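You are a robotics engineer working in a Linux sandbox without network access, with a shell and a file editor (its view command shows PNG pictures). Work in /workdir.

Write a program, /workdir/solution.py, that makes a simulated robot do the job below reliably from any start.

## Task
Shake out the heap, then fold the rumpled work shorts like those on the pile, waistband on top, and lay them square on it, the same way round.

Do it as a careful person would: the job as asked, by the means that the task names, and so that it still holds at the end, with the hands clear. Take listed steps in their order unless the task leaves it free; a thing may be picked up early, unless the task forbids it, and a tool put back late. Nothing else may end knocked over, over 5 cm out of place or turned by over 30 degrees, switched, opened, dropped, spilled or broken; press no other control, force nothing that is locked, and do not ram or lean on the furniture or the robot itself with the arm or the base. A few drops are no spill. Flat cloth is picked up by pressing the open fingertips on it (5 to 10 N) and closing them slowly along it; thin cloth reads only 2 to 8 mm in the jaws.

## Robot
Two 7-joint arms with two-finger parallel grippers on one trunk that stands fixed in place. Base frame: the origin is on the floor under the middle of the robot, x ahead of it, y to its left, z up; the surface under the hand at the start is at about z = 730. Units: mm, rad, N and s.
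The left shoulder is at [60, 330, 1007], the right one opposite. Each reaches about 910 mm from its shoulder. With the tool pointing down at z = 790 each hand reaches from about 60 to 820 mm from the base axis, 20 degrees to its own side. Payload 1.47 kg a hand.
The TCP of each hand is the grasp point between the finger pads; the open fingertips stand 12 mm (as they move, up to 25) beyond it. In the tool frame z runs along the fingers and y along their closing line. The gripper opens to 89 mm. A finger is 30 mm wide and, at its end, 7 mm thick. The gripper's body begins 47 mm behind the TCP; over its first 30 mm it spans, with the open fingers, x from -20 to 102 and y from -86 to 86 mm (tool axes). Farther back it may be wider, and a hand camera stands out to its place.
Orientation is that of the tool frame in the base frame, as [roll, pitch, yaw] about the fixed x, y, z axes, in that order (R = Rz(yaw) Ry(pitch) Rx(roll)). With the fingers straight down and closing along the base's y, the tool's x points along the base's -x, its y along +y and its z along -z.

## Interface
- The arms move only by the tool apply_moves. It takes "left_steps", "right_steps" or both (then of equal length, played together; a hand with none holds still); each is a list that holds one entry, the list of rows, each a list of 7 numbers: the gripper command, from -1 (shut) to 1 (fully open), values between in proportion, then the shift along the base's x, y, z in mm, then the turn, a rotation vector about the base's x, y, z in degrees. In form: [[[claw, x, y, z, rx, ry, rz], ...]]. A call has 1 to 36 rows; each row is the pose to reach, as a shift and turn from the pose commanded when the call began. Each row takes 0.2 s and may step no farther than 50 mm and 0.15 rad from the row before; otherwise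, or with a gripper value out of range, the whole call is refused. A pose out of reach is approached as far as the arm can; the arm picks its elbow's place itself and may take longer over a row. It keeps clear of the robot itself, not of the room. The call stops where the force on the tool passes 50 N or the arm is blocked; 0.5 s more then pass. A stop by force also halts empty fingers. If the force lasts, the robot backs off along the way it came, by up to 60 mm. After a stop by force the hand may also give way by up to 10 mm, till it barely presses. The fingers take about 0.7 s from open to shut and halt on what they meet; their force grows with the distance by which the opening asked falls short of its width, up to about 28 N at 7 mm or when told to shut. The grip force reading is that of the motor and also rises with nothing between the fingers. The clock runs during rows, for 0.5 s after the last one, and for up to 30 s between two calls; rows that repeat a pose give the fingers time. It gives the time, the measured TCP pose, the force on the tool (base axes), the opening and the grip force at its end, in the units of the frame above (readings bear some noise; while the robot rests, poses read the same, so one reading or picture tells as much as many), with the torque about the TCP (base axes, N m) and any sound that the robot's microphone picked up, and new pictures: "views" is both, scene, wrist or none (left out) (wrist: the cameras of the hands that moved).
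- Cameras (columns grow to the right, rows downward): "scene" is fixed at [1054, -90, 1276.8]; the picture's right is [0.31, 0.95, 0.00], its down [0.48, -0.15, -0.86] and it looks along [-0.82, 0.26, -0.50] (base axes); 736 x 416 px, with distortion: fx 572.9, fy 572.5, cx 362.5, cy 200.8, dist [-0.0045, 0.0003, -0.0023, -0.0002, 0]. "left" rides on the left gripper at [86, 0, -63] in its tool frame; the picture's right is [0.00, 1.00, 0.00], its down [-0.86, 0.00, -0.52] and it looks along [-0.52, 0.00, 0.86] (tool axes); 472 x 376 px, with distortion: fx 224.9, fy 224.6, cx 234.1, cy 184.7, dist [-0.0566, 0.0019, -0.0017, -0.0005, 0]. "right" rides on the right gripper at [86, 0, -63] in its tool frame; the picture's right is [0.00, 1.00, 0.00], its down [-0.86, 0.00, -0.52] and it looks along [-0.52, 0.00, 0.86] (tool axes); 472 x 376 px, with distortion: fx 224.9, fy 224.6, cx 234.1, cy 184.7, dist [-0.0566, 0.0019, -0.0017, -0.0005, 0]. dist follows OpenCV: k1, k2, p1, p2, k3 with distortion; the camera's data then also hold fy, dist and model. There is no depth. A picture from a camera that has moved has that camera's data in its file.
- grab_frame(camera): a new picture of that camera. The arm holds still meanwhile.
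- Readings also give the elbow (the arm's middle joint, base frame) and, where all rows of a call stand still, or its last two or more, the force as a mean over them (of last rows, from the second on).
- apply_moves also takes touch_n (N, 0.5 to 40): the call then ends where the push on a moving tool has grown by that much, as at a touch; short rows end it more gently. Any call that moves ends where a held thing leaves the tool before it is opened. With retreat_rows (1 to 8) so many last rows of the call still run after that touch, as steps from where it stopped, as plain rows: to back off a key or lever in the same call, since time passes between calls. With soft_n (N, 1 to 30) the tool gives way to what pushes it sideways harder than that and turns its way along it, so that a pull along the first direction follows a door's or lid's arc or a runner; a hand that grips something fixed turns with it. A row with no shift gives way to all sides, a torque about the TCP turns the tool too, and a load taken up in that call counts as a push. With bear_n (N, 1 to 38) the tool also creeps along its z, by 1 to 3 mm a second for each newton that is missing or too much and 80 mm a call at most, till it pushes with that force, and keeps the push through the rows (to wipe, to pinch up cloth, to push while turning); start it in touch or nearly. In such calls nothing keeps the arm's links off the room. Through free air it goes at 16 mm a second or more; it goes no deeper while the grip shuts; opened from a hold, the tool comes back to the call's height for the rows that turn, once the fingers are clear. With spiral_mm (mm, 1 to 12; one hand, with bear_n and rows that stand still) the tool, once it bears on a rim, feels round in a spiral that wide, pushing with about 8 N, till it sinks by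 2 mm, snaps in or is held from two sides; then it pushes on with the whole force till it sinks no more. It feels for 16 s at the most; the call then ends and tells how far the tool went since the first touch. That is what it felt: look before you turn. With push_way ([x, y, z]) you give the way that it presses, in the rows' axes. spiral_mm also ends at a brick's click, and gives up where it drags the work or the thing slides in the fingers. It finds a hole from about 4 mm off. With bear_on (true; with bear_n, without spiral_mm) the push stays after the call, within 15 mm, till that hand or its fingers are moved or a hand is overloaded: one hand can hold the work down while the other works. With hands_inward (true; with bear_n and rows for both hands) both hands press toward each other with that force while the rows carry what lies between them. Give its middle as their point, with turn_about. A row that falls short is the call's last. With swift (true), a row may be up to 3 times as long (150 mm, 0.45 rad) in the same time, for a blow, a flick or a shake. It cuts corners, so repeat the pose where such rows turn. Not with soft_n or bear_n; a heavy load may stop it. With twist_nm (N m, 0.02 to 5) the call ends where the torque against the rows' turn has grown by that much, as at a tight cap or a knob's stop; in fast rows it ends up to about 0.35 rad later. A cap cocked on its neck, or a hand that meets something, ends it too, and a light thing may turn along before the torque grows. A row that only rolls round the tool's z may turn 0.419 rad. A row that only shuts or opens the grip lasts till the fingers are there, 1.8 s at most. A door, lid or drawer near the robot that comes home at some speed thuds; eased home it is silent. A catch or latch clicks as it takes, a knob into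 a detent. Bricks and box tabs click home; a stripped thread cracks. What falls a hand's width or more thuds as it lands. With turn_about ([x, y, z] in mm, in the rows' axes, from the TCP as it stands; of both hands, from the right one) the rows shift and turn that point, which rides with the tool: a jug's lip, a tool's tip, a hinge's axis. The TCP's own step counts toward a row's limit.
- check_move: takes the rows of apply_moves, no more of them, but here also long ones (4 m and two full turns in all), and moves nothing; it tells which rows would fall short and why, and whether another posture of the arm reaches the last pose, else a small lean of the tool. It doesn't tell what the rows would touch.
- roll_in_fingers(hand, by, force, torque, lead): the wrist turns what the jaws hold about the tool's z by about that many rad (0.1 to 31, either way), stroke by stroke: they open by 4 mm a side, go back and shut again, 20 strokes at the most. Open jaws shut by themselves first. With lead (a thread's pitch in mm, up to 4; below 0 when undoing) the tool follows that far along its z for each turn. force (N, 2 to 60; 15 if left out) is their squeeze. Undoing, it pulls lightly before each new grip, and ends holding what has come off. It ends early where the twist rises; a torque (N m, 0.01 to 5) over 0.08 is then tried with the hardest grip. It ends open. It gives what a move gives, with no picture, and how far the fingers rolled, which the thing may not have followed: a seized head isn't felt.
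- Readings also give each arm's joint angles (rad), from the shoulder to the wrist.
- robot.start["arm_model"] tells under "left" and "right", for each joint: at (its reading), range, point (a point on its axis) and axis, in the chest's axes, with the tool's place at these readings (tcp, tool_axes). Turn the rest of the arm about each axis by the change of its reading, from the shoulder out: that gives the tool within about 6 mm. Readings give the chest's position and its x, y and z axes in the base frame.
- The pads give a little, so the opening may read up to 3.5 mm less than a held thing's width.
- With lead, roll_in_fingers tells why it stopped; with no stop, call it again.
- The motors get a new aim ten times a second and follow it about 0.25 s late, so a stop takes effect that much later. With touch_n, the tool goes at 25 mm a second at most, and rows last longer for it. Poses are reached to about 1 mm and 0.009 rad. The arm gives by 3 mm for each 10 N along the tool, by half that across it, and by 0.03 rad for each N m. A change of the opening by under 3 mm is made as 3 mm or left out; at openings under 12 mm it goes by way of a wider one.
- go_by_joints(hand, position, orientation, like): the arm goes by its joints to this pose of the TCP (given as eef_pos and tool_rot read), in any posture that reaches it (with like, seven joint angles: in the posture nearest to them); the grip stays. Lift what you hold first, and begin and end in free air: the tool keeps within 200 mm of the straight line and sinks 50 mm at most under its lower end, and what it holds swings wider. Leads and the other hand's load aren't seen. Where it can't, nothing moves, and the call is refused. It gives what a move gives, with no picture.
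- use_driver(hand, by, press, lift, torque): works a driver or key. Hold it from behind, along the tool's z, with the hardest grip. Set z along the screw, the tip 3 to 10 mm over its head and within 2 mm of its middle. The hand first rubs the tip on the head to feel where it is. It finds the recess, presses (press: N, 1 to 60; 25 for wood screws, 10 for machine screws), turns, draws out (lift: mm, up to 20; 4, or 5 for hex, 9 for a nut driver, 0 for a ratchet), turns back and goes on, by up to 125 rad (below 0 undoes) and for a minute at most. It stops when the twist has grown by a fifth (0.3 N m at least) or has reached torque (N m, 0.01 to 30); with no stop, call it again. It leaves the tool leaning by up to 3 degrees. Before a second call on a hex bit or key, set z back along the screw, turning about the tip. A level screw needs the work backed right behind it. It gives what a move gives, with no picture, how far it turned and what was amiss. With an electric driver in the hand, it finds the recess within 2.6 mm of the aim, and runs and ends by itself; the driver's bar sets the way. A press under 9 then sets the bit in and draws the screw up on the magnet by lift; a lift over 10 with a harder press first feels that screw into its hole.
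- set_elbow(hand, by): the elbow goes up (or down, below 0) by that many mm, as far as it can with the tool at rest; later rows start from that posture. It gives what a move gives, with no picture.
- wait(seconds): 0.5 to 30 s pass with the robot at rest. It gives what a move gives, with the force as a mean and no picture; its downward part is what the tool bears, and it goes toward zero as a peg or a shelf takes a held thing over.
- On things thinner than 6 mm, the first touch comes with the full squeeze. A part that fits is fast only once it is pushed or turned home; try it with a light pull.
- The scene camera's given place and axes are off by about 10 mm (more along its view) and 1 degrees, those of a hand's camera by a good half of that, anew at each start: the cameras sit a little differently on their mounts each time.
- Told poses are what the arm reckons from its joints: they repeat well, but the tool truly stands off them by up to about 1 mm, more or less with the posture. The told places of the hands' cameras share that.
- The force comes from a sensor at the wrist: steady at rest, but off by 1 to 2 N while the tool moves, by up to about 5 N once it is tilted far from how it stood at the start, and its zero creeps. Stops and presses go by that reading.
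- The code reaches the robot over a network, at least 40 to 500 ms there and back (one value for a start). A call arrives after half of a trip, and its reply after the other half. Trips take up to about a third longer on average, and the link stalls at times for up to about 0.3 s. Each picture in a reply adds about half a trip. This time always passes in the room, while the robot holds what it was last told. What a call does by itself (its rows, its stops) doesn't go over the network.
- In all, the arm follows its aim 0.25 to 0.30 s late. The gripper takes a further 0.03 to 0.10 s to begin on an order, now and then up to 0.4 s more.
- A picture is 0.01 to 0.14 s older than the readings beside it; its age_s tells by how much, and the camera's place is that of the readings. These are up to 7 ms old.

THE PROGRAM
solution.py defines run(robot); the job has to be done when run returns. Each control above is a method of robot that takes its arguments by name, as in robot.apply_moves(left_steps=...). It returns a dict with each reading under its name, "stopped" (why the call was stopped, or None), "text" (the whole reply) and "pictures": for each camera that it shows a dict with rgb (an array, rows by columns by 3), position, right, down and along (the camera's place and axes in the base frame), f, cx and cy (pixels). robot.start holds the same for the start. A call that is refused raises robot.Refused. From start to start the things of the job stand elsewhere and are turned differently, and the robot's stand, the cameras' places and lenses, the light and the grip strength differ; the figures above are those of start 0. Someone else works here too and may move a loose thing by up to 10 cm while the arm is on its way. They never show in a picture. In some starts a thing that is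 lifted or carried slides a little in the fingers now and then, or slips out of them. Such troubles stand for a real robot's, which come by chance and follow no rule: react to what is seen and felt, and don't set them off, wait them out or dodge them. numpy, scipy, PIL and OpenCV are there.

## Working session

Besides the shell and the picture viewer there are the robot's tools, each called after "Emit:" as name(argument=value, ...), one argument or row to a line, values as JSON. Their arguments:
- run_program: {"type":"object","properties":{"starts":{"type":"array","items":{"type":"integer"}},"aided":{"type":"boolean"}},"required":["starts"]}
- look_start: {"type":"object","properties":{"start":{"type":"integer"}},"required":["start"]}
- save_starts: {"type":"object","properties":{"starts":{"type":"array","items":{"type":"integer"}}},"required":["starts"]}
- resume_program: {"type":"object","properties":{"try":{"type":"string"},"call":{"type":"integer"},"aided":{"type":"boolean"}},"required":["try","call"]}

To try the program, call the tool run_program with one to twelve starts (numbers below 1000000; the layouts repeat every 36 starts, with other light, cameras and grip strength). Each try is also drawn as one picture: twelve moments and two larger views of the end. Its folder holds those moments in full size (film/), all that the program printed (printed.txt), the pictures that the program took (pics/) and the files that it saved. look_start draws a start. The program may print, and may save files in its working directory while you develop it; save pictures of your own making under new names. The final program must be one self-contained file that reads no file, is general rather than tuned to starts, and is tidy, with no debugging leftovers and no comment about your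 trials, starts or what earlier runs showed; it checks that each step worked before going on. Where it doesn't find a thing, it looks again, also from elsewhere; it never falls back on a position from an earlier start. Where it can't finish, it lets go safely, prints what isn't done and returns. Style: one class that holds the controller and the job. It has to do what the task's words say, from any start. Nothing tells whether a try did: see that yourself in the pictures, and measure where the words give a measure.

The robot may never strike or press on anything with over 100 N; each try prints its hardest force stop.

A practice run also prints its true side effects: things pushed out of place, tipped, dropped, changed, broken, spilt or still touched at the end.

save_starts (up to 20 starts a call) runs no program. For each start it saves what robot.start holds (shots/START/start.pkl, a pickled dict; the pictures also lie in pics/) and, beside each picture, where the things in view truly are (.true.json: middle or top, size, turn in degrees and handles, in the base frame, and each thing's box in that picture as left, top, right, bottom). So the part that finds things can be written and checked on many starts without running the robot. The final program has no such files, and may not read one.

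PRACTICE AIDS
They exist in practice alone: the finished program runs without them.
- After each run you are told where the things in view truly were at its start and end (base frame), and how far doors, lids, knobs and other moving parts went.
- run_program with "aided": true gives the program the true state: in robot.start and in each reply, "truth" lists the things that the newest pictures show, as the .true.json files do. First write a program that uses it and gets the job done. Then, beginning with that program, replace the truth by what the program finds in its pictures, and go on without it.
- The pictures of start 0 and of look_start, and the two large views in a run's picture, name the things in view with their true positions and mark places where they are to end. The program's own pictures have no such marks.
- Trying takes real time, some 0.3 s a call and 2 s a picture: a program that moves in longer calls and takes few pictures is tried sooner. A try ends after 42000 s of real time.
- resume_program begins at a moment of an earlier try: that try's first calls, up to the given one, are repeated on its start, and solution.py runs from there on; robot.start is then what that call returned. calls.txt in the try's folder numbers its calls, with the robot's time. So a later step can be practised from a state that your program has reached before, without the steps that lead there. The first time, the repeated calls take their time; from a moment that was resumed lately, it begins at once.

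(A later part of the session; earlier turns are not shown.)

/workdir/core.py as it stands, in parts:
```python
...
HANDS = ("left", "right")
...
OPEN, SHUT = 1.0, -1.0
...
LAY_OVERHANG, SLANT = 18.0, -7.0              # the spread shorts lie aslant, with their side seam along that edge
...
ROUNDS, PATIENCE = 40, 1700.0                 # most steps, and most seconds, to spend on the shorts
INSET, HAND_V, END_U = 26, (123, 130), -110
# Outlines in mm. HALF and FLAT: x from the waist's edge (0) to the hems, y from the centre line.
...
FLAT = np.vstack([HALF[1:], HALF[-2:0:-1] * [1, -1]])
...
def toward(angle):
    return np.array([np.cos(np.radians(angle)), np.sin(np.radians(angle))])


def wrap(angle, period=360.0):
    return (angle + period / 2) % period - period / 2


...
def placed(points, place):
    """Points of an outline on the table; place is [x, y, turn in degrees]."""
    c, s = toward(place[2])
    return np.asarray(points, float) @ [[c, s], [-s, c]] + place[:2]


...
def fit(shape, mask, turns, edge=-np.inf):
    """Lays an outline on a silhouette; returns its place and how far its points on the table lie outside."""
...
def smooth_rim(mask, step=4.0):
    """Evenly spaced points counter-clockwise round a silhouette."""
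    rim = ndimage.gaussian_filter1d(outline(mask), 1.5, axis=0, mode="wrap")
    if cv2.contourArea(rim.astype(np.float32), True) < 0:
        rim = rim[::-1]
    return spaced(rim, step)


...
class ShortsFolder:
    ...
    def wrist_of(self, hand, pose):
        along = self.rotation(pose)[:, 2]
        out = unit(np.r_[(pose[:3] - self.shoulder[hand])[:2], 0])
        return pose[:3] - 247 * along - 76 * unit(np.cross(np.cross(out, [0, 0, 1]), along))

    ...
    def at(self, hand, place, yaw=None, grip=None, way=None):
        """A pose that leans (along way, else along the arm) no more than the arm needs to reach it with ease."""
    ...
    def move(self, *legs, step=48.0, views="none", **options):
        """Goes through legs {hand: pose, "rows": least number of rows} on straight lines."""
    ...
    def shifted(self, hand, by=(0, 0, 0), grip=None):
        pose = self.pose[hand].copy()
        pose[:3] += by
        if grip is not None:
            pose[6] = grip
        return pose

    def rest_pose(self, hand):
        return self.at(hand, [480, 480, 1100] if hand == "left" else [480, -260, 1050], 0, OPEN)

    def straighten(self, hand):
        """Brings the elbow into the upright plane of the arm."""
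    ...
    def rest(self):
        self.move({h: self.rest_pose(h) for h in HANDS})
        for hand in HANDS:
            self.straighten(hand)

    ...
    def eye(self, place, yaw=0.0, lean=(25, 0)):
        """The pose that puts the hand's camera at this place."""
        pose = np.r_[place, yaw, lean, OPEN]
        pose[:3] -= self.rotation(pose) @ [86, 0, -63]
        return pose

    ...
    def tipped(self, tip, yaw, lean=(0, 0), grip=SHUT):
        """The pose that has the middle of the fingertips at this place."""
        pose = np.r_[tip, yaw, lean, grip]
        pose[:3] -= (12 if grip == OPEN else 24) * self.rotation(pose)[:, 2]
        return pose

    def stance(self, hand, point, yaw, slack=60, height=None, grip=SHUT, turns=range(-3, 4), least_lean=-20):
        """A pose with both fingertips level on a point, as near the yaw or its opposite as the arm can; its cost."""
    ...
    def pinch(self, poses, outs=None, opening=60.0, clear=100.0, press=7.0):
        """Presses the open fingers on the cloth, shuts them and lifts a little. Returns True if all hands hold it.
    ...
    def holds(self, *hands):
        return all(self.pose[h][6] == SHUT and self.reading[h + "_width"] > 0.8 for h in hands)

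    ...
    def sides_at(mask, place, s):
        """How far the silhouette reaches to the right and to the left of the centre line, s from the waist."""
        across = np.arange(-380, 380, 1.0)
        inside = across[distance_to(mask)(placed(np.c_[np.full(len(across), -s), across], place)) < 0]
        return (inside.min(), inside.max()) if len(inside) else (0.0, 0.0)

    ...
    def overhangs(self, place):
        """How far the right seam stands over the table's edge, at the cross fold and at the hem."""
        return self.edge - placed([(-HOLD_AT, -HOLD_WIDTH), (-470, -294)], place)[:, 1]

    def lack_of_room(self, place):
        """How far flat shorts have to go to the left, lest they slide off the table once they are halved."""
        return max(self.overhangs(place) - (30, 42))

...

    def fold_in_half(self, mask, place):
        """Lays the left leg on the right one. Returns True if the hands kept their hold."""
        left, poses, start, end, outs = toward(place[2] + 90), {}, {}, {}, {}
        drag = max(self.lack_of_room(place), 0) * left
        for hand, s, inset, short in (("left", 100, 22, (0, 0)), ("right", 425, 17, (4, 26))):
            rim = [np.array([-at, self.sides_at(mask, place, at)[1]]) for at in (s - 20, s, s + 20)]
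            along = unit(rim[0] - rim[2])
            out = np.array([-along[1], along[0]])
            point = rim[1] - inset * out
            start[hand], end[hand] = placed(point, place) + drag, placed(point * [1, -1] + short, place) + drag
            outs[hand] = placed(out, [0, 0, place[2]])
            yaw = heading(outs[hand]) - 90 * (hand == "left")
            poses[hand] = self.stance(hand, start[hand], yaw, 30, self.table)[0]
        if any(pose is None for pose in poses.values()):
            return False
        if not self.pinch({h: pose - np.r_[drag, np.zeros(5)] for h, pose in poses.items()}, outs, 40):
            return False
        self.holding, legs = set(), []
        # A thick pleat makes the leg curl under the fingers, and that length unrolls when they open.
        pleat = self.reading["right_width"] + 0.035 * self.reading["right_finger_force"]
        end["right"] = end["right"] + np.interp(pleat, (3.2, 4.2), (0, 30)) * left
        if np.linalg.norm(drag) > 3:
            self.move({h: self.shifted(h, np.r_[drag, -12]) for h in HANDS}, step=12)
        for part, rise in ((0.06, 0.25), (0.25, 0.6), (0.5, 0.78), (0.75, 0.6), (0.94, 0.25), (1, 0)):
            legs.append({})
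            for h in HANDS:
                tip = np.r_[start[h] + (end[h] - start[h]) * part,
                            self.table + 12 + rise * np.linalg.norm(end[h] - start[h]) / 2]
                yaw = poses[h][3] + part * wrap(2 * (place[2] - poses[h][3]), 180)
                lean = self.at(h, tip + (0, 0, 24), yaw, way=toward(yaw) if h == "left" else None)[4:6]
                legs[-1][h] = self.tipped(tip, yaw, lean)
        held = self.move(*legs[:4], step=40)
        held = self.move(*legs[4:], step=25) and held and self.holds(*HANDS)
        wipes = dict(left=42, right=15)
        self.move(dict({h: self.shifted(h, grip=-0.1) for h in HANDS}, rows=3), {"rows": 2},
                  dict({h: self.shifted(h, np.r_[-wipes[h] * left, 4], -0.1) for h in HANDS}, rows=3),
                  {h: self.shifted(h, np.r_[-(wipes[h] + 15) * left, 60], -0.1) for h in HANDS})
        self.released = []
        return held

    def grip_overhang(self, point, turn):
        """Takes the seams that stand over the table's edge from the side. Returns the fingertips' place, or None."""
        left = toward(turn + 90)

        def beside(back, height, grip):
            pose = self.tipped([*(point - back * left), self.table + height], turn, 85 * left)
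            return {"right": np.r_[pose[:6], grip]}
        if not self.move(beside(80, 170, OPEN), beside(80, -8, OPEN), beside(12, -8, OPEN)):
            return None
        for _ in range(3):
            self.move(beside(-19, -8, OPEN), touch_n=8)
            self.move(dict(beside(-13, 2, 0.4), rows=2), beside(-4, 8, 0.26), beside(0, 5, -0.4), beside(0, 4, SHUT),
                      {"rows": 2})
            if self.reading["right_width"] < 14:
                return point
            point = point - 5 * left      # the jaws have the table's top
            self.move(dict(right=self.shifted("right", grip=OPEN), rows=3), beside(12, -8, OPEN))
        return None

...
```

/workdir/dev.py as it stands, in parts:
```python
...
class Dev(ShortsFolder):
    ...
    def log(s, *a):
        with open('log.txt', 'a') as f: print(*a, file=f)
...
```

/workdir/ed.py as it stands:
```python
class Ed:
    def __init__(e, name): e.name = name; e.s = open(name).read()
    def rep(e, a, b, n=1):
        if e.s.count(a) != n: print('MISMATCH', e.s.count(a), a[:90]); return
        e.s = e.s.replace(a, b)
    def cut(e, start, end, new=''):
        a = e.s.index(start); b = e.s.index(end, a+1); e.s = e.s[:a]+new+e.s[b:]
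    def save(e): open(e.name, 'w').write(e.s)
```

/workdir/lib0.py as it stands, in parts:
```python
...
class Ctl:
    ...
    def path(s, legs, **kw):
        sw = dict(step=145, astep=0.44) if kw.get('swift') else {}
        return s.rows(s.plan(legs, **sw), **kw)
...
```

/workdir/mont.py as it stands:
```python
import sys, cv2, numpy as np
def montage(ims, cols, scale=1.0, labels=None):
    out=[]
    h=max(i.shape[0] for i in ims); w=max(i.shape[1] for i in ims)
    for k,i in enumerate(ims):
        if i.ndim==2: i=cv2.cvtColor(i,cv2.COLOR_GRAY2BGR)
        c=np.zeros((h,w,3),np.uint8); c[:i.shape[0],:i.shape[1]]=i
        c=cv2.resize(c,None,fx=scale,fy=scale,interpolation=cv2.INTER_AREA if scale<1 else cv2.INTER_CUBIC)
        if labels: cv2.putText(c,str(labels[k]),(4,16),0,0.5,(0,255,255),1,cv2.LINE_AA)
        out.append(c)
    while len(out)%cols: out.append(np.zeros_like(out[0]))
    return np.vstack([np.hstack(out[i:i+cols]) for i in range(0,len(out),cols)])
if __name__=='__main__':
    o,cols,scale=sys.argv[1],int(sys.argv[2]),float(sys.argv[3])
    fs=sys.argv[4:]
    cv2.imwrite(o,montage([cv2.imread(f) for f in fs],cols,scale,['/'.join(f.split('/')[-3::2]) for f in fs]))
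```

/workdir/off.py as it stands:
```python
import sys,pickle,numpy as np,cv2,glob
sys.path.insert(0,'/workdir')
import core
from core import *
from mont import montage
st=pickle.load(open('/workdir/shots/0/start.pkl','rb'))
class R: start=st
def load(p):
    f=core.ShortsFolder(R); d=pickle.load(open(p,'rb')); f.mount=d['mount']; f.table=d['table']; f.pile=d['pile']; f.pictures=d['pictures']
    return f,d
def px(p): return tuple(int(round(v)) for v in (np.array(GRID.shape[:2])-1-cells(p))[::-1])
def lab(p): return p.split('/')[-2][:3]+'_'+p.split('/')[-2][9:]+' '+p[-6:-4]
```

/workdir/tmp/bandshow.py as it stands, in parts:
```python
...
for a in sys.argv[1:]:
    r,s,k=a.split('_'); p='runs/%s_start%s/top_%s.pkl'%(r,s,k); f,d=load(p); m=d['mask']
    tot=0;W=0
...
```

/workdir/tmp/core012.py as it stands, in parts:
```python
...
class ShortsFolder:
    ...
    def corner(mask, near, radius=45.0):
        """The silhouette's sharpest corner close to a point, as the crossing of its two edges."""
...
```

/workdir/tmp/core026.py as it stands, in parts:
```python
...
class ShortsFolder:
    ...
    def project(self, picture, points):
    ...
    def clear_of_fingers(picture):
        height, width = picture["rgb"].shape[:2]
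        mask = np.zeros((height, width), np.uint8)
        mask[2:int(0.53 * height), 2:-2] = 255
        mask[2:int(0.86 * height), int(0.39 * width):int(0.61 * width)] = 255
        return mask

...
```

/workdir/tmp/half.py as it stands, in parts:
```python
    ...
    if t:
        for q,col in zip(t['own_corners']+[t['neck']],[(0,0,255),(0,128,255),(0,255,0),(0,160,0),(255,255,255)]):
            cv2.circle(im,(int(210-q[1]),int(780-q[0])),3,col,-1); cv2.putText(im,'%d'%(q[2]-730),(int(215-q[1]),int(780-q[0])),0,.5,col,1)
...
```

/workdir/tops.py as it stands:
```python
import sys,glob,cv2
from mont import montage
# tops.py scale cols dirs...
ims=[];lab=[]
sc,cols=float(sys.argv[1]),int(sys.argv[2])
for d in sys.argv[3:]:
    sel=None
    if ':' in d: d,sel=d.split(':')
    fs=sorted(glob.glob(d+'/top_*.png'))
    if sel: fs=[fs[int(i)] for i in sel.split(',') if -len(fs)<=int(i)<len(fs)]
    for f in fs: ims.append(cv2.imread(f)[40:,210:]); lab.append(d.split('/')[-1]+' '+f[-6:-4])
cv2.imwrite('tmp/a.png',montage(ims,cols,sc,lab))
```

View /workdir/tmp/a.png

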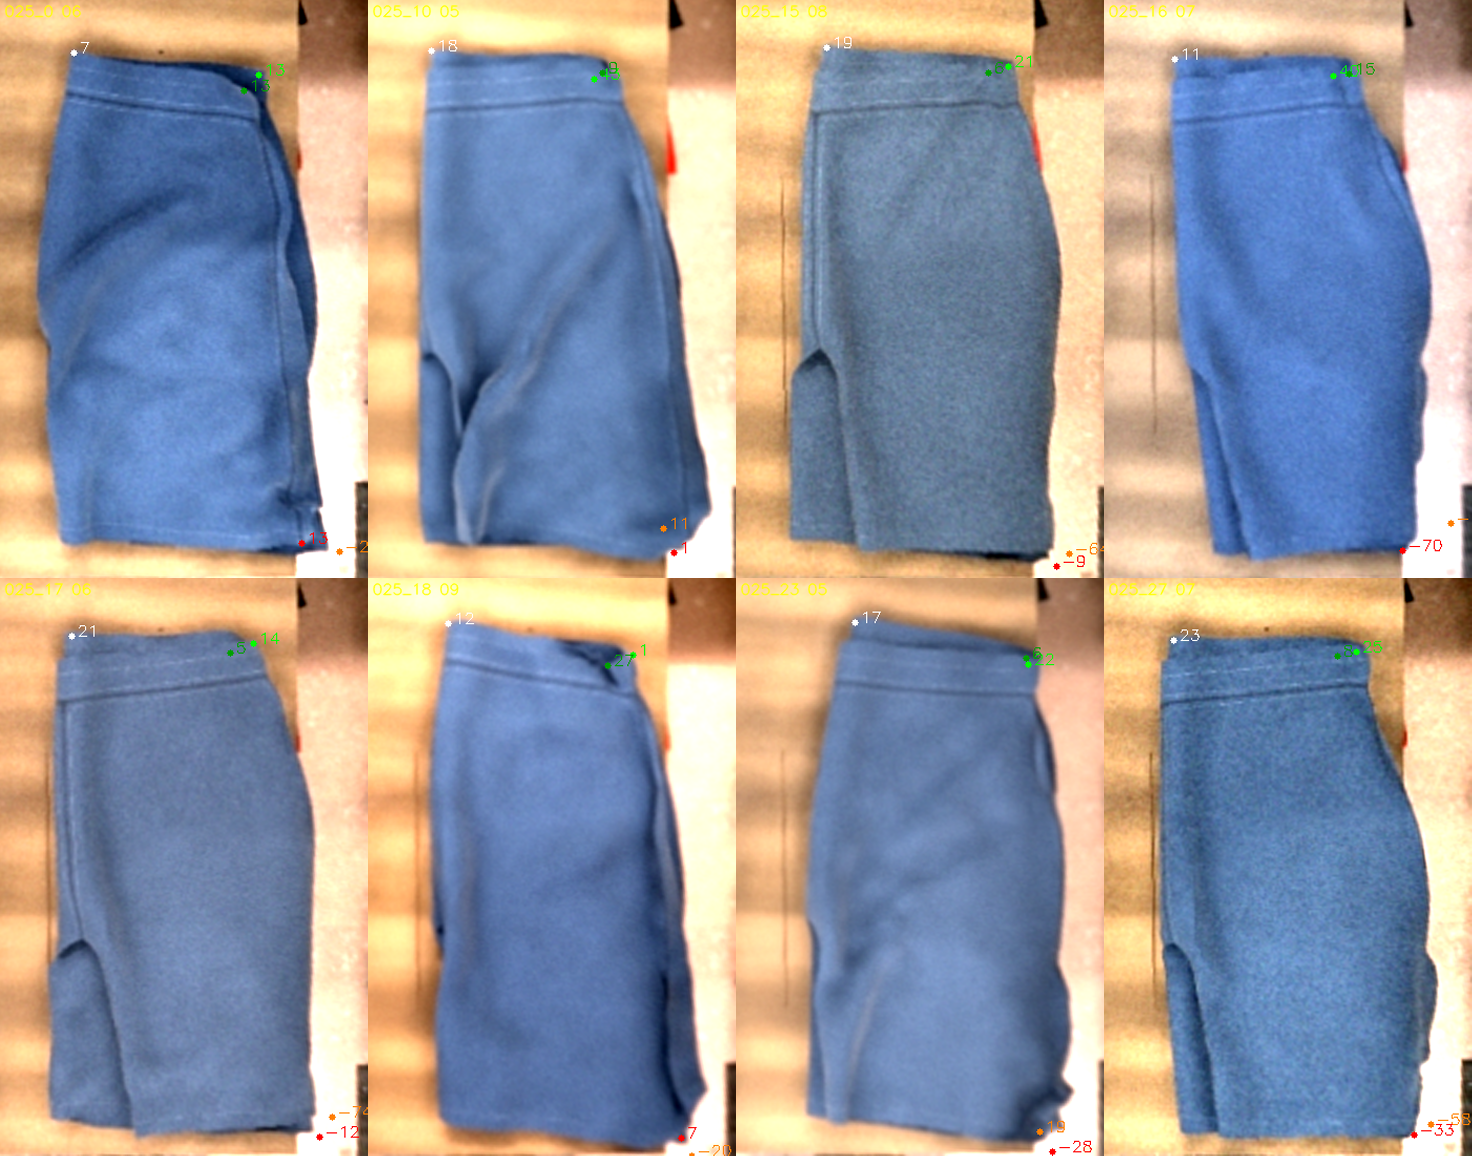

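```bash
cd /workdir; python3 mont.py tmp/a.png 4 0.8 runs/026_*/side_1.png; for d in runs/025_* runs/026_*; do grep -q "== fold" $d/log.txt && { echo -n "$d "; grep -A24 "== fold" $d/log.txt | grep -v "true" | grep -v bear_n | sed -n '6,7p' | sed 's/l\[.* r\[/r[/' | cut -c1-130 | tr '\n' '|'; echo; }; done
```

```text
runs/025_start0 #100 apply  t243.2 r130 r[292, -50, 762] F[0.6, 1.5, 6.0] w2.9/5 e-261 q[0.4, -0.2, -0.5]|#101 apply  t247.5 r154 r[288, -82, 820] F[0.3, -0.4, -0.5] w40.3/0 e-292 q[0.5, -0.0, -0.7]|
runs/025_start10 #87 apply  t253.0 r179 r[304, -68, 767] F[1.7, 0.9, 2.6] w8.1/17 e-273 q[0.5, -0.2, -0.7]|#88 apply  t257.8 r303 r[302, -98, 827] F[-0.3, 0.6, 0.0] w39.9/0 e-294 q[0.6, -0.0, -0.9]|
runs/025_start15 #141 apply  t356.3 r81 r[300, -56, 770] F[5.1, 1.8, 3.2] w3.6/28 e-264 q[0.4, -0.1, -0.6]|#142 apply  t360.6 r146 r[293, -88, 827] F[0.3, 0.1, -0.2] w40.3/0 e-295 q[0.4, 0.0, -0.7]|
runs/025_start16 #104 apply  t277.8 r128 r[312, 50, 931] F[2.3, 0.7, -0.9] w3.7/28 e-288 q[0.3, 0.0, -0.6]|#105 apply  t280.4 r84 r[310, -81, 769] F[1.0, -0.1, 3.8] w3.7/28 e-261 q[0.2, -0.1, -0.7]|
runs/025_start17 #93 apply  t246.0 r160 r[300, -62, 767] F[2.8, 0.8, 1.6] w3.5/24 e-261 q[0.4, -0.1, -0.6]|#94 apply  t249.8 r230 r[296, -94, 826] F[0.1, -0.1, -0.2] w39.7/0 e-293 q[0.4, -0.0, -0.8]|
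runs/025_start18 #150 apply  t394.5 r73 r[294, -64, 767] F[1.5, 0.8, 0.6] w2.3/21 e-260 q[0.3, -0.1, -0.7]|#151 apply  t398.5 r77 r[291, -95, 828] F[0.0, 0.3, 0.2] w40.2/0 e-295 q[0.3, -0.0, -0.8]|
runs/025_start23 #86 apply  t217.7 r142 r[296, -70, 768] F[0.0, 0.6, 6.7] w2.4/23 e-258 q[0.3, -0.1, -0.6]|#87 apply  t221.8 r247 r[291, -100, 826] F[-0.3, -0.3, 0.7] w40.0/0 e-292 q[0.3, -0.0, -0.7]|
runs/025_start27 #116 apply  t316.4 r95 r[297, -71, 770] F[1.8, 0.8, 2.2] w4.0/10 e-258 q[0.2, -0.0, -0.7]|#117 apply  t320.8 r131 r[295, -101, 829] F[-0.1, -0.3, 0.7] w40.0/0 e-298 q[0.2, 0.0, -0.8]|
runs/026_start37 #114 apply  t305.1 r40 r[304, -46, 767] F[1.2, 1.2, 0.9] w2.9/28 e-253 q[0.2, -0.1, -0.4]|#115 apply  t308.5 r79 r[299, -77, 826] F[0.2, 0.3, -0.5] w39.6/0 e-294 q[0.2, -0.0, -0.5]|
runs/026_start38 #86 apply  t249.1 r81 r[283, -35, 768] F[1.1, 0.6, 1.8] w2.5/28 e-259 q[0.4, -0.1, -0.5]|#87 apply  t252.9 r108 r[278, -65, 828] F[0.3, 0.0, 0.6] w39.5/0 e-294 q[0.4, 0.0, -0.7]|
runs/026_start39 #85 apply  t242.3 r76 r[280, -21, 770] F[0.5, 1.0, 3.4] w2.9/28 e-259 q[0.5, -0.1, -0.4]|#86 apply  t246.2 r117 r[274, -53, 828] F[-0.5, -0.4, -0.1] w39.6/0 e-293 q[0.5, 0.0, -0.6]|
runs/026_start40 #93 apply  t251.6 r74 r[294, -32, 762] F[0.1, 1.8, 6.0] w8.0/21 e-258 q[0.4, -0.2, -0.5]|#94 apply  t255.9 r153 r[290, -64, 819] F[-0.1, -0.1, -0.2] w40.4/0 e-291 q[0.5, -0.0, -0.6]|
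runs/026_start42 #117 apply  t307.2 r74 r[287, -23, 768] F[1.8, 0.2, 1.6] w6.5/8 e-249 q[0.2, -0.1, -0.6]|#118 apply  t311.9 r134 r[283, -53, 828] F[-0.2, -0.1, -0.1] w40.3/0 e-292 q[0.2, 0.0, -0.7]|
runs/026_start62 #84 apply  t242.1 r74 r[282, -17, 771] F[1.3, 1.5, 6.5] w3.6/28 e-259 q[0.5, -0.2, -0.4]|#85 apply  t246.4 r119 r[275, -49, 828] F[-0.2, -0.1, -0.1] w39.7/0 e-292 q[0.5, 0.0, -0.6]|
runs/026_start64 #87 apply  t226.8 r80 r[270, -5, 765] F[1.9, 2.6, 9.1] w3.5/28 e-256 q[0.5, -0.2, -0.3]|#88 apply  t232.3 r147 r[263, -39, 820] F[0.5, 0.1, -0.4] w39.7/0 e-288 q[0.6, 0.0, -0.5]|
runs/026_start66 #84 apply  t210.0 r124 r[294, -31, 766] F[-1.8, 3.5, 15.4] w4.1/29 e-261 q[0.5, -0.2, -0.5]|#85 apply  t215.3 r174 r[290, -67, 819] F[-0.5, 0.4, 0.1] w40.0/0 e-291 q[0.5, -0.0, -0.7]|
runs/026_start68 #86 apply  t222.1 r107 r[286, -17, 770] F[0.2, 1.1, 4.7] w4.2/26 e-253 q[0.3, -0.1, -0.5]|#87 apply  t227.2 r136 r[281, -49, 826] F[-0.1, 0.2, -0.3] w39.9/0 e-295 q[0.3, 0.0, -0.6]|
runs/026_start69 #98 apply  t253.2 r89 r[286, -28, 768] F[1.2, 0.7, 2.0] w3.5/28 e-259 q[0.4, -0.1, -0.5]|#99 apply  t257.2 r115 r[282, -59, 827] F[0.0, 0.2, 0.0] w39.5/0 e-293 q[0.4, 0.0, -0.6]|
```

View /workdir/tmp/a.png

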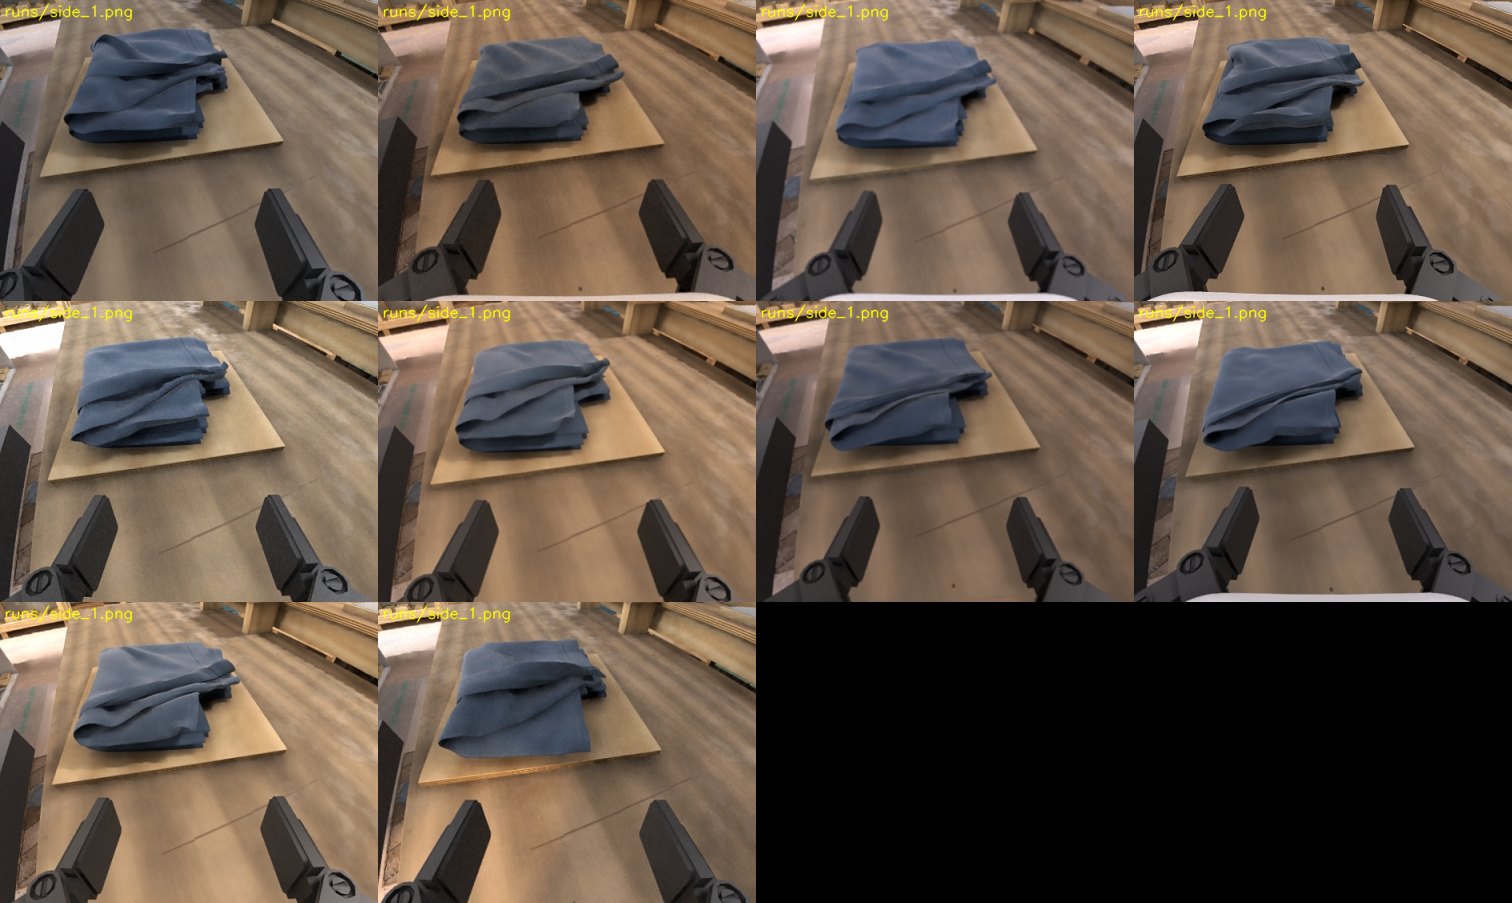

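```bash
cd /workdir; python3 tops.py 0.5 5 runs/026_start41 runs/026_start65; grep -h "^==" runs/026_start41/log.txt runs/026_start65/log.txt | grep -v saved | cut -c1-200
```

```text
== one [[522, 102, 755, 36, 0, 0, -1]]
== one [[553, 117, 755, -19, 0, 0, -1]]
== band 281 False
== tips [[716, 311, 755, 21, 0, 0, -1], [302, 57, 755, 61, 0, 0, -1]]
== gap 518
== band 340 False
== band [[342, 298, 756, 42, -7, -7, -1], [318, -28, 756, 117, 4, -9, -1]]
== gap 323
== flat fit [736.2, 100.7, -0.9] [ 84. 107.] [ 40.1 110.7 133.9] False ([[646, 257, 735], [197, 223, 731], [513, 60, 776], [665, 59, 746], [676, -4, 746]], 786.0, 0.6)
== one [[749, 309, 755, 7, 0, 0, -1]]
== tips [[707, 368, 755, 11, 0, 0, -1], [258, 32, 755, 36, 0, 0, -1]]
== gap 564
== one [[521, 104, 754, 37, 0, 0, -1]]
== one [[531, 164, 754, 13, 0, 0, -1]]
== tips [[718, 334, 754, 33, 0, 0, -1], [270, 4, 755, 96, 0, -5, -1]]
== gap 564
== tips [[465, 373, 754, 18, 0, 0, -1], [268, -44, 757, 20, -14, -5, -1]]
== gap 478
== band 327 False
== band [[507, 127, 754, 31, 0, 0, -1], [290, -2, 755, -10, -5, 1, -1]]
== gap 284
== flat fit [753.6, 124.2, -2.5] [56. 73.] [ 2.6  8.8 24.7] True ([[279, -60, 732], [298, 426, 744], [762, 293, 734], [727, -28, 743], [755, 120, 731]], 767.0, 0.86)
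== band 328 False
== tips [[321, 407, 757, -36, -12, 9, -1], [326, -46, 756, 50, -6, -8, -1]]
== gap 564
== band 343 True
== band [[694, 306, 754, -91, 0, 0, -1], [692, 45, 756, 44, 7, 7, -1]]
== gap 272
```

View /workdir/tmp/a.png

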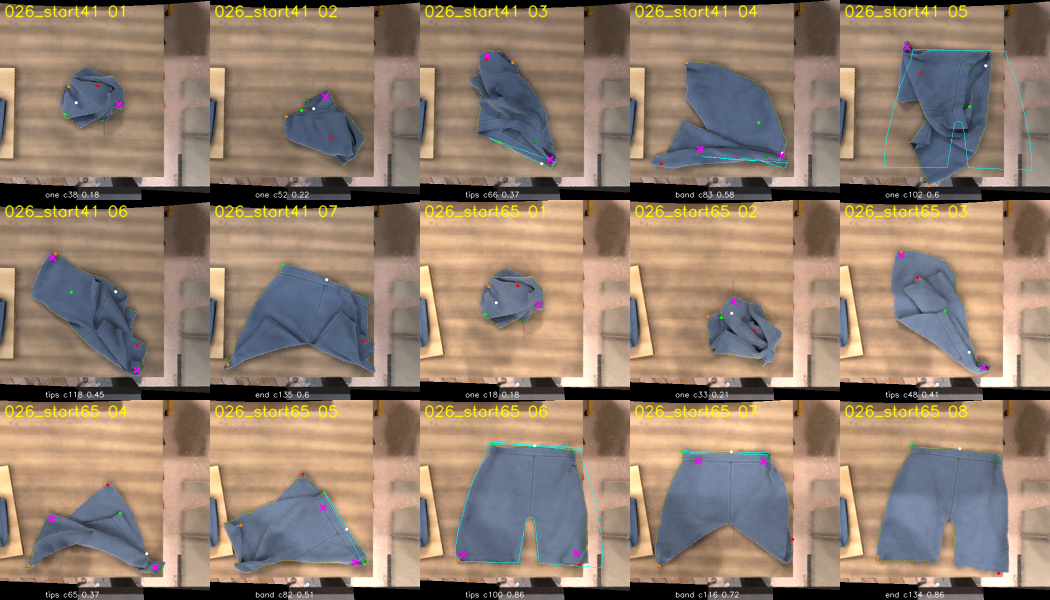

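```bash
cd /workdir; cat > tmp/sharp.py <<'E'
# sharp.py 026_65_06 ... : sharp rectified views
import sys; sys.path.insert(0,'/workdir')
from off import *
ims=[]
for n in sys.argv[1:]:
    r,s,k=n.split('_'); f,d=load('runs/%s_start%s/top_%s.pkl'%(r,s,k))
    X,Y=np.meshgrid(np.arange(820,200,-1.),np.arange(540,-150,-1.),indexing='ij'); P=np.dstack([X,Y,np.full(X.shape,738.)])
    tot=0;W=0
    for pic in d['pictures']:
        u,v=f.project(pic,P); c=cv2.remap(pic['rgb'].astype(np.float32),u,v,cv2.INTER_CUBIC); sh=cv2.remap(f.clear_of_fingers(pic),u,v,cv2.INTER_NEAREST)>0
        w=sh*(1e-9+ndimage.distance_transform_edt(sh)**4); tot=tot+c*w[...,None]; W=W+w
    im=tot/np.maximum(W,1e-12)[...,None]; g=np.median(im[200:300,350:400]); im=np.ascontiguousarray(np.clip((im-g)*2.6+130,0,255).astype(np.uint8)[...,::-1])
    t=d['truth']
    if t:
        for q,col in zip(t['own_corners']+[t['neck']],[(0,0,255),(0,128,255),(0,255,0),(0,160,0),(255,255,255)]):
            cv2.circle(im,(int(540-q[1]),int(820-q[0])),3,col,-1); cv2.putText(im,'%d'%(q[2]-730),(int(545-q[1]),int(820-q[0])),0,.5,col,1)
    ims.append(im)
c=2 if len(ims)<=4 else 3 if len(ims)<=6 else 4
cv2.imwrite('tmp/a.png',montage(ims,c,2.1/c,sys.argv[1:]))
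E
python3 tmp/sharp.py 026_65_06 026_65_07 026_65_08 026_66_04
```

```text
(no output)
```

View /workdir/tmp/a.png

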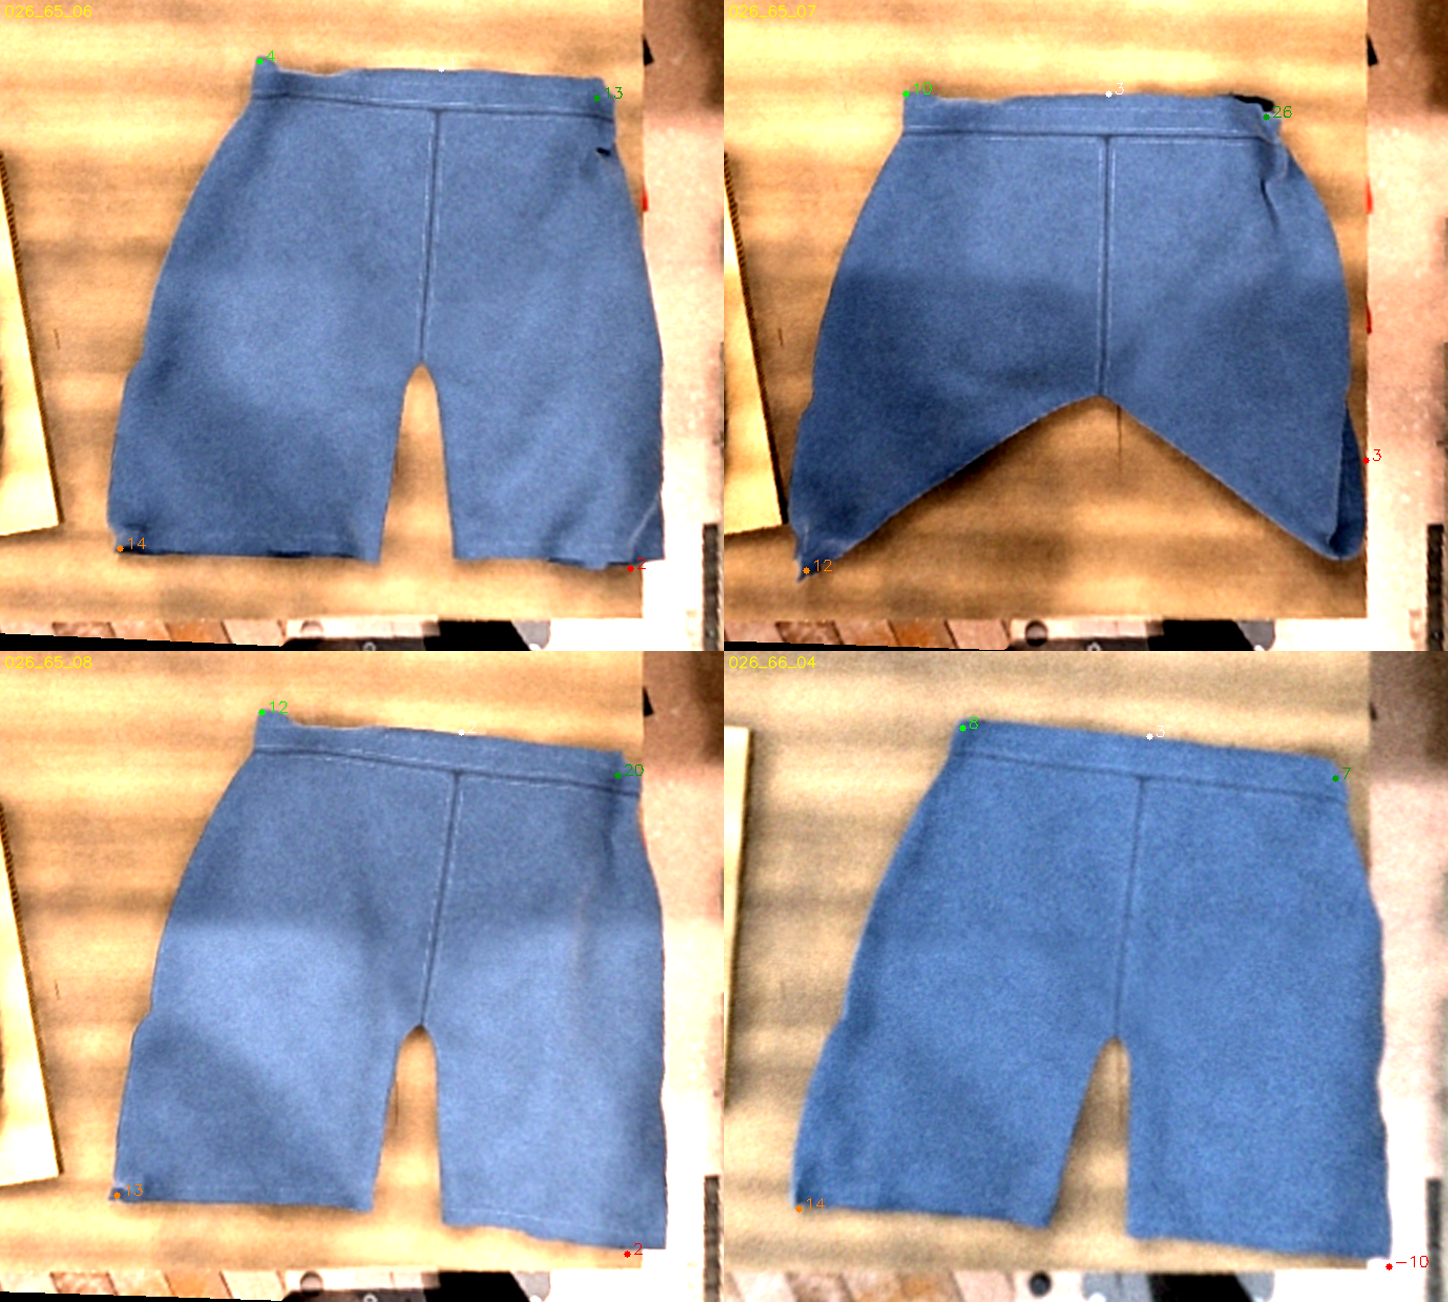

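```bash
cd /workdir
cat > tmp/e2.py <<'E'
import sys; sys.path.insert(0,'/workdir')
from ed import Ed
e=Ed('core.py')
e.rep("INSET, HAND_V, END_U = 26, (123, 130), -110", "INSET, HAND_V, END_U = 26, (126, 134), -103\nTAB_WAY, TAB_SHORT = 157, 0")
e.cut("    def fold_in_half(", "    def grip_overhang(", '''    def fold_in_half(self, mask, place):
        """Lays the left leg on the right one, held by its side seam and by its hem corner. Returns True if they held."""
        left = toward(place[2] + 90)
        drag = max(self.lack_of_room(place), 0) * left
        rim = placed(smooth_rim(mask) - place[:2], [0, 0, -place[2]])
        grips = {"left": (np.array([-100, self.sides_at(mask, place, 100)[1]]) - 22 * toward(70), 70, 0),
                 "right": (rim[np.argmax(rim @ toward(135))] + (27, -19), TAB_WAY, TAB_SHORT)}
        poses, start, end, outs = {}, {}, {}, {}
        for hand, (point, out, short) in grips.items():
            start[hand], end[hand] = (placed(p, place) + drag for p in (point, point * [1, -1] + (0, short)))
            outs[hand] = toward(place[2] + out)
            poses[hand] = self.stance(hand, start[hand], place[2] + out - 90, 15, self.table)[0]
        if any(pose is None for pose in poses.values()):
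            return False
        if not self.pinch({h: pose - np.r_[drag, np.zeros(5)] for h, pose in poses.items()}, outs, 42):
            return False
        self.holding, legs = set(), []
        if np.linalg.norm(drag) > 3:
            self.move({h: self.shifted(h, np.r_[drag, -12]) for h in HANDS}, step=12)
        turns = {"left": 2 * wrap(place[2] - poses["left"][3], 180), "right": -82 - poses["right"][3]}
        for part, rise in ((0.06, 0.25), (0.25, 0.6), (0.5, 0.78), (0.75, 0.6), (0.94, 0.25), (1, 0)):
            legs.append({})
            for h in HANDS:
                tip = np.r_[start[h] + (end[h] - start[h]) * part,
                            self.table + 12 + rise * np.linalg.norm(end[h] - start[h]) / 2]
                yaw = poses[h][3] + part * turns[h]
                lean = self.at(h, tip + (0, 0, 24), yaw, way=toward(yaw) if h == "left" else left)[4:6]
                legs[-1][h] = self.tipped(tip, yaw, lean)
        held = self.move(*legs[:4], step=40)
        held = self.move(*legs[4:], step=25) and held and self.holds(*HANDS)
        wipes = dict(left=-42 * left, right=34 * toward(place[2] - 160))
        self.move(dict({h: self.shifted(h, grip=-0.1) for h in HANDS}, rows=3), {"rows": 2},
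                  dict({h: self.shifted(h, np.r_[wipes[h], 4], -0.1) for h in HANDS}, rows=3),
                  {h: self.shifted(h, np.r_[wipes[h] - 15 * left, 60], -0.1) for h in HANDS})
        self.released = []
        return held

''')
e.save()
E
python3 tmp/e2.py
cat > tmp/t2.py <<'E'
import sys; sys.path.insert(0,'/workdir')
from off import *
for p in sorted(glob.glob('runs/02[56]_*/top_*.pkl')):
    f,d=load(p)
    if d['tag']!='fold': continue
    m=d['mask']; f.edge=-78.; pl=fit(FLAT,m,[SLANT],f.edge)[0]
    rim = placed(smooth_rim(m) - pl[:2], [0, 0, -pl[2]]); c=rim[np.argmax(rim @ toward(135))]
    pt=placed(c+(27,-19),pl); out=[]
    for w in (145,157,172):
        po,cost=f.stance('right',pt,pl[2]+w-90,15,730.)
        out.append(None if po is None else (round(po[3]),round(np.linalg.norm(po[4:6])),f.wrist_of('right',po).round().astype(int).tolist()))
    tc=max(d['truth']['own_corners'][:2],key=lambda q:q[1])
    print(lab(p),c.round(),pt.round(),(placed(np.array(tc[:2])-pl[:2],[0,0,-pl[2]])-c).round(),tc[2],'right half',[round(f.sides_at(m,pl,s)[0]) for s in (30,150,254,400)],out)
f,d=load('runs/026_start65/top_06.pkl')
for k in ('06','08'):
    f,d=load('runs/026_start65/top_%s.pkl'%k); m=d['mask']; f.edge=-78.; pl=fit(FLAT,m,[SLANT],f.edge)[0]; print(pl.round(),f.overhangs(pl).round(),[round(f.sides_at(m,pl,s)[0]) for s in (30,150,254,400)])
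E
python3 tmp/t2.py
```

```text
025_0 05 [-467.  288.] [334. 460.] [ 0. -2.] 747.0 right half [-188, -239, -263, -289] [(48, 45, [188, 265, 879]), (60, 40, [228, 254, 897]), (75, 35, [273, 251, 915])]
025_10 04 [-472.  297.] [304. 461.] [-3.  7.] 742.0 right half [-191, -237, -262, -269] [(52, 35, [190, 277, 917]), (64, 35, [218, 261, 916]), (79, 35, [257, 248, 915])]
025_15 07 [-470.  295.] [329. 465.] [-6. -3.] 743.0 right half [-191, -238, -265, -278] [(49, 45, [186, 268, 879]), (61, 40, [226, 258, 897]), (76, 40, [268, 241, 897])]
025_16 06 [-469.  292.] [318. 436.] [-3.  1.] 746.0 right half [-181, -232, -235, -242] [(51, 30, [212, 267, 935]), (63, 30, [236, 252, 933]), (78, 30, [269, 241, 933])]
025_17 05 [-469.  292.] [308. 463.] [-6. -2.] 744.0 right half [-187, -236, -264, -285] [(52, 40, [182, 269, 899]), (64, 35, [220, 264, 916]), (79, 35, [258, 251, 915])]
025_18 08 [-471.  289.] [327. 454.] [ 2. -0.] 748.0 right half [-190, -235, -257, -274] [(49, 40, [194, 266, 899]), (61, 35, [232, 259, 916]), (76, 35, [269, 244, 915])]
025_23 04 [-468.  290.] [327. 452.] [ -7. -10.] 741.0 right half [-193, -236, -246, -270] [(49, 35, [204, 274, 918]), (61, 35, [231, 257, 916]), (76, 35, [268, 242, 915])]
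025_27 06 [-467.  290.] [305. 455.] [-7. -5.] 749.0 right half [-189, -240, -263, -273] [(52, 35, [190, 272, 917]), (64, 30, [226, 271, 933]), (79, 30, [259, 260, 933])]
026_37 06 [-464.  283.] [326. 437.] [5. 0.] 755.0 right half [-194, -240, -244, -254] [(50, 30, [217, 270, 935]), (62, 30, [240, 255, 933]), (77, 30, [273, 243, 933])]
026_38 04 [-469.  293.] [334. 467.] [ -1. -10.] 742.0 right half [-196, -239, -268, -287] [(54, 45, [205, 259, 878]), (59, 40, [225, 262, 897]), (74, 40, [267, 245, 896])]
026_39 04 [-477.  287.] [327. 465.] [-1. -6.] 745.0 right half [-194, -245, -270, -283] [(53, 40, [205, 269, 898]), (58, 40, [216, 262, 897]), (73, 40, [257, 244, 896])]
026_40 05 [-469.  295.] [326. 461.] [-7. -5.] 746.0 right half [-191, -235, -255, -274] [(49, 40, [193, 273, 899]), (61, 35, [231, 266, 916]), (76, 35, [268, 251, 915])]
026_42 06 [-471.  290.] [323. 459.] [-8. -7.] 733.0 right half [-189, -235, -259, -274] [(48, 40, [188, 271, 899]), (60, 35, [226, 264, 916]), (75, 35, [263, 249, 915])]
026_62 04 [-473.  297.] [325. 475.] [1. 4.] 738.0 right half [-192, -235, -268, -291] [(54, 45, [197, 267, 878]), (59, 45, [210, 259, 877]), (74, 40, [259, 253, 896])]
026_64 04 [-476.  293.] [324. 480.] [-2. -1.] 743.0 right half [-195, -240, -269, -290] [(60, 45, [212, 262, 877]), (57, 45, [204, 267, 877]), (72, 45, [249, 246, 876])]
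026_66 04 [-469.  290.] [325. 452.] [-11.  -6.] 744.0 right half [-192, -235, -250, -270] [(49, 35, [203, 274, 918]), (61, 35, [230, 256, 916]), (76, 35, [267, 242, 915])]
026_68 04 [-476.  289.] [330. 467.] [-2. -3.] 742.0 right half [-192, -240, -268, -293] [(54, 40, [209, 270, 898]), (58, 40, [221, 263, 897]), (73, 40, [262, 245, 896])]
026_69 05 [-473.  286.] [309. 452.] [-3. -3.] 745.0 right half [-186, -235, -258, -277] [(49, 35, [188, 273, 918]), (61, 30, [224, 270, 933]), (76, 30, [257, 258, 933])]
[754. 124.  -3.] [54. 71.] [-170, -200, -224, -231]
[742. 108.  -6.] [55. 59.] [-180, -213, -225, -243]
```

```bash
cd /workdir; cat > tmp/exp_reh.py <<'E'

def run(robot):
    global TAB_WAY
    class Reh(Dev):
        def holds(s, *h): return True
        def pinch(s, poses, outs=None, opening=60., clear=100., press=7.):
            over = lambda z: {h: np.r_[p[:3] + (0, 0, z), p[3:6], opening / 44.5 - 1] for h, p in poses.items()}
            high = {h: s.at(h, p[:3] + [0, 0, 60], p[3], p[6]) for h, p in over(clear).items()}
            s.move(high, over(clear)); s.move(over(12)); s.move({h: s.shifted(h, (0, 0, 13), SHUT) for h in poses}); return True
    s = Reh(robot); s.edge = -78.; s.pile = np.array([466., 683, 11]); s.history = ['halved']
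    s.move({h: s.at(h, [s.pose[h][0], 400 if h == "left" else -180, 1080]) for h in HANDS}); s.rest()
    for name, TAB_WAY in (('026_start64/top_04', 157), ('026_start37/top_06', 172), ('026_start62/top_04', 172), ('026_start69/top_05', 145)):
        d = pickle.load(open('/workdir/runs/%s.pkl' % name, 'rb')); s.log('==', name, TAB_WAY)
        s.rest(); s.move({'left': s.eye([420, 180, 1230], 0, (10, -5))})
        s.fold_in_half(d['mask'], fit(FLAT, d['mask'], [SLANT], s.edge)[0])
        s.move({h: s.at(h, np.r_[s.pose[h][:2], max(s.pose[h][2], s.table + 150)]) for h in HANDS})
        s.move({"right": s.rest_pose("right")}); s.straighten("right")
E
cat core.py dev.py tmp/exp_reh.py > solution.py; python3 -m py_compile solution.py
```

```text
(no output)
```

Emit:
run_program(
  starts=[65],
  aided=true,
)

```text
start 65: the program ran to its end; ended at 143 s after 46 calls; force stops 0; side effects: none; picture: runs/027_start65/film.png
truly, at the start (base frame, mm): blue work shorts middle [545.0, 196.0, 763.0], its own corners (two of the hem, then the upper outer ends) [[596.0, 187.0, 731.0], [591.0, 305.0, 731.0], [482.0, 318.0, 733.0], [456.0, 169.0, 733.0]], the middle of its top edge [528.0, 274.0, 731.0], 18% lying open; folded blue work shorts middle [466.0, 683.0, 766.0], turned -79.0 degrees; folded blue work shorts middle [460.0, 687.0, 750.0], turned -82.0 degrees; clothes board middle [469.0, 689.0, 736.0], turned -80.0 degrees
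truly, at the end (base frame, mm): blue work shorts middle [545.0, 196.0, 763.0], its own corners (two of the hem, then the upper outer ends) [[596.0, 187.0, 731.0], [591.0, 305.0, 731.0], [482.0, 318.0, 733.0], [456.0, 169.0, 733.0]], the middle of its top edge [528.0, 274.0, 731.0], 18% lying open
```

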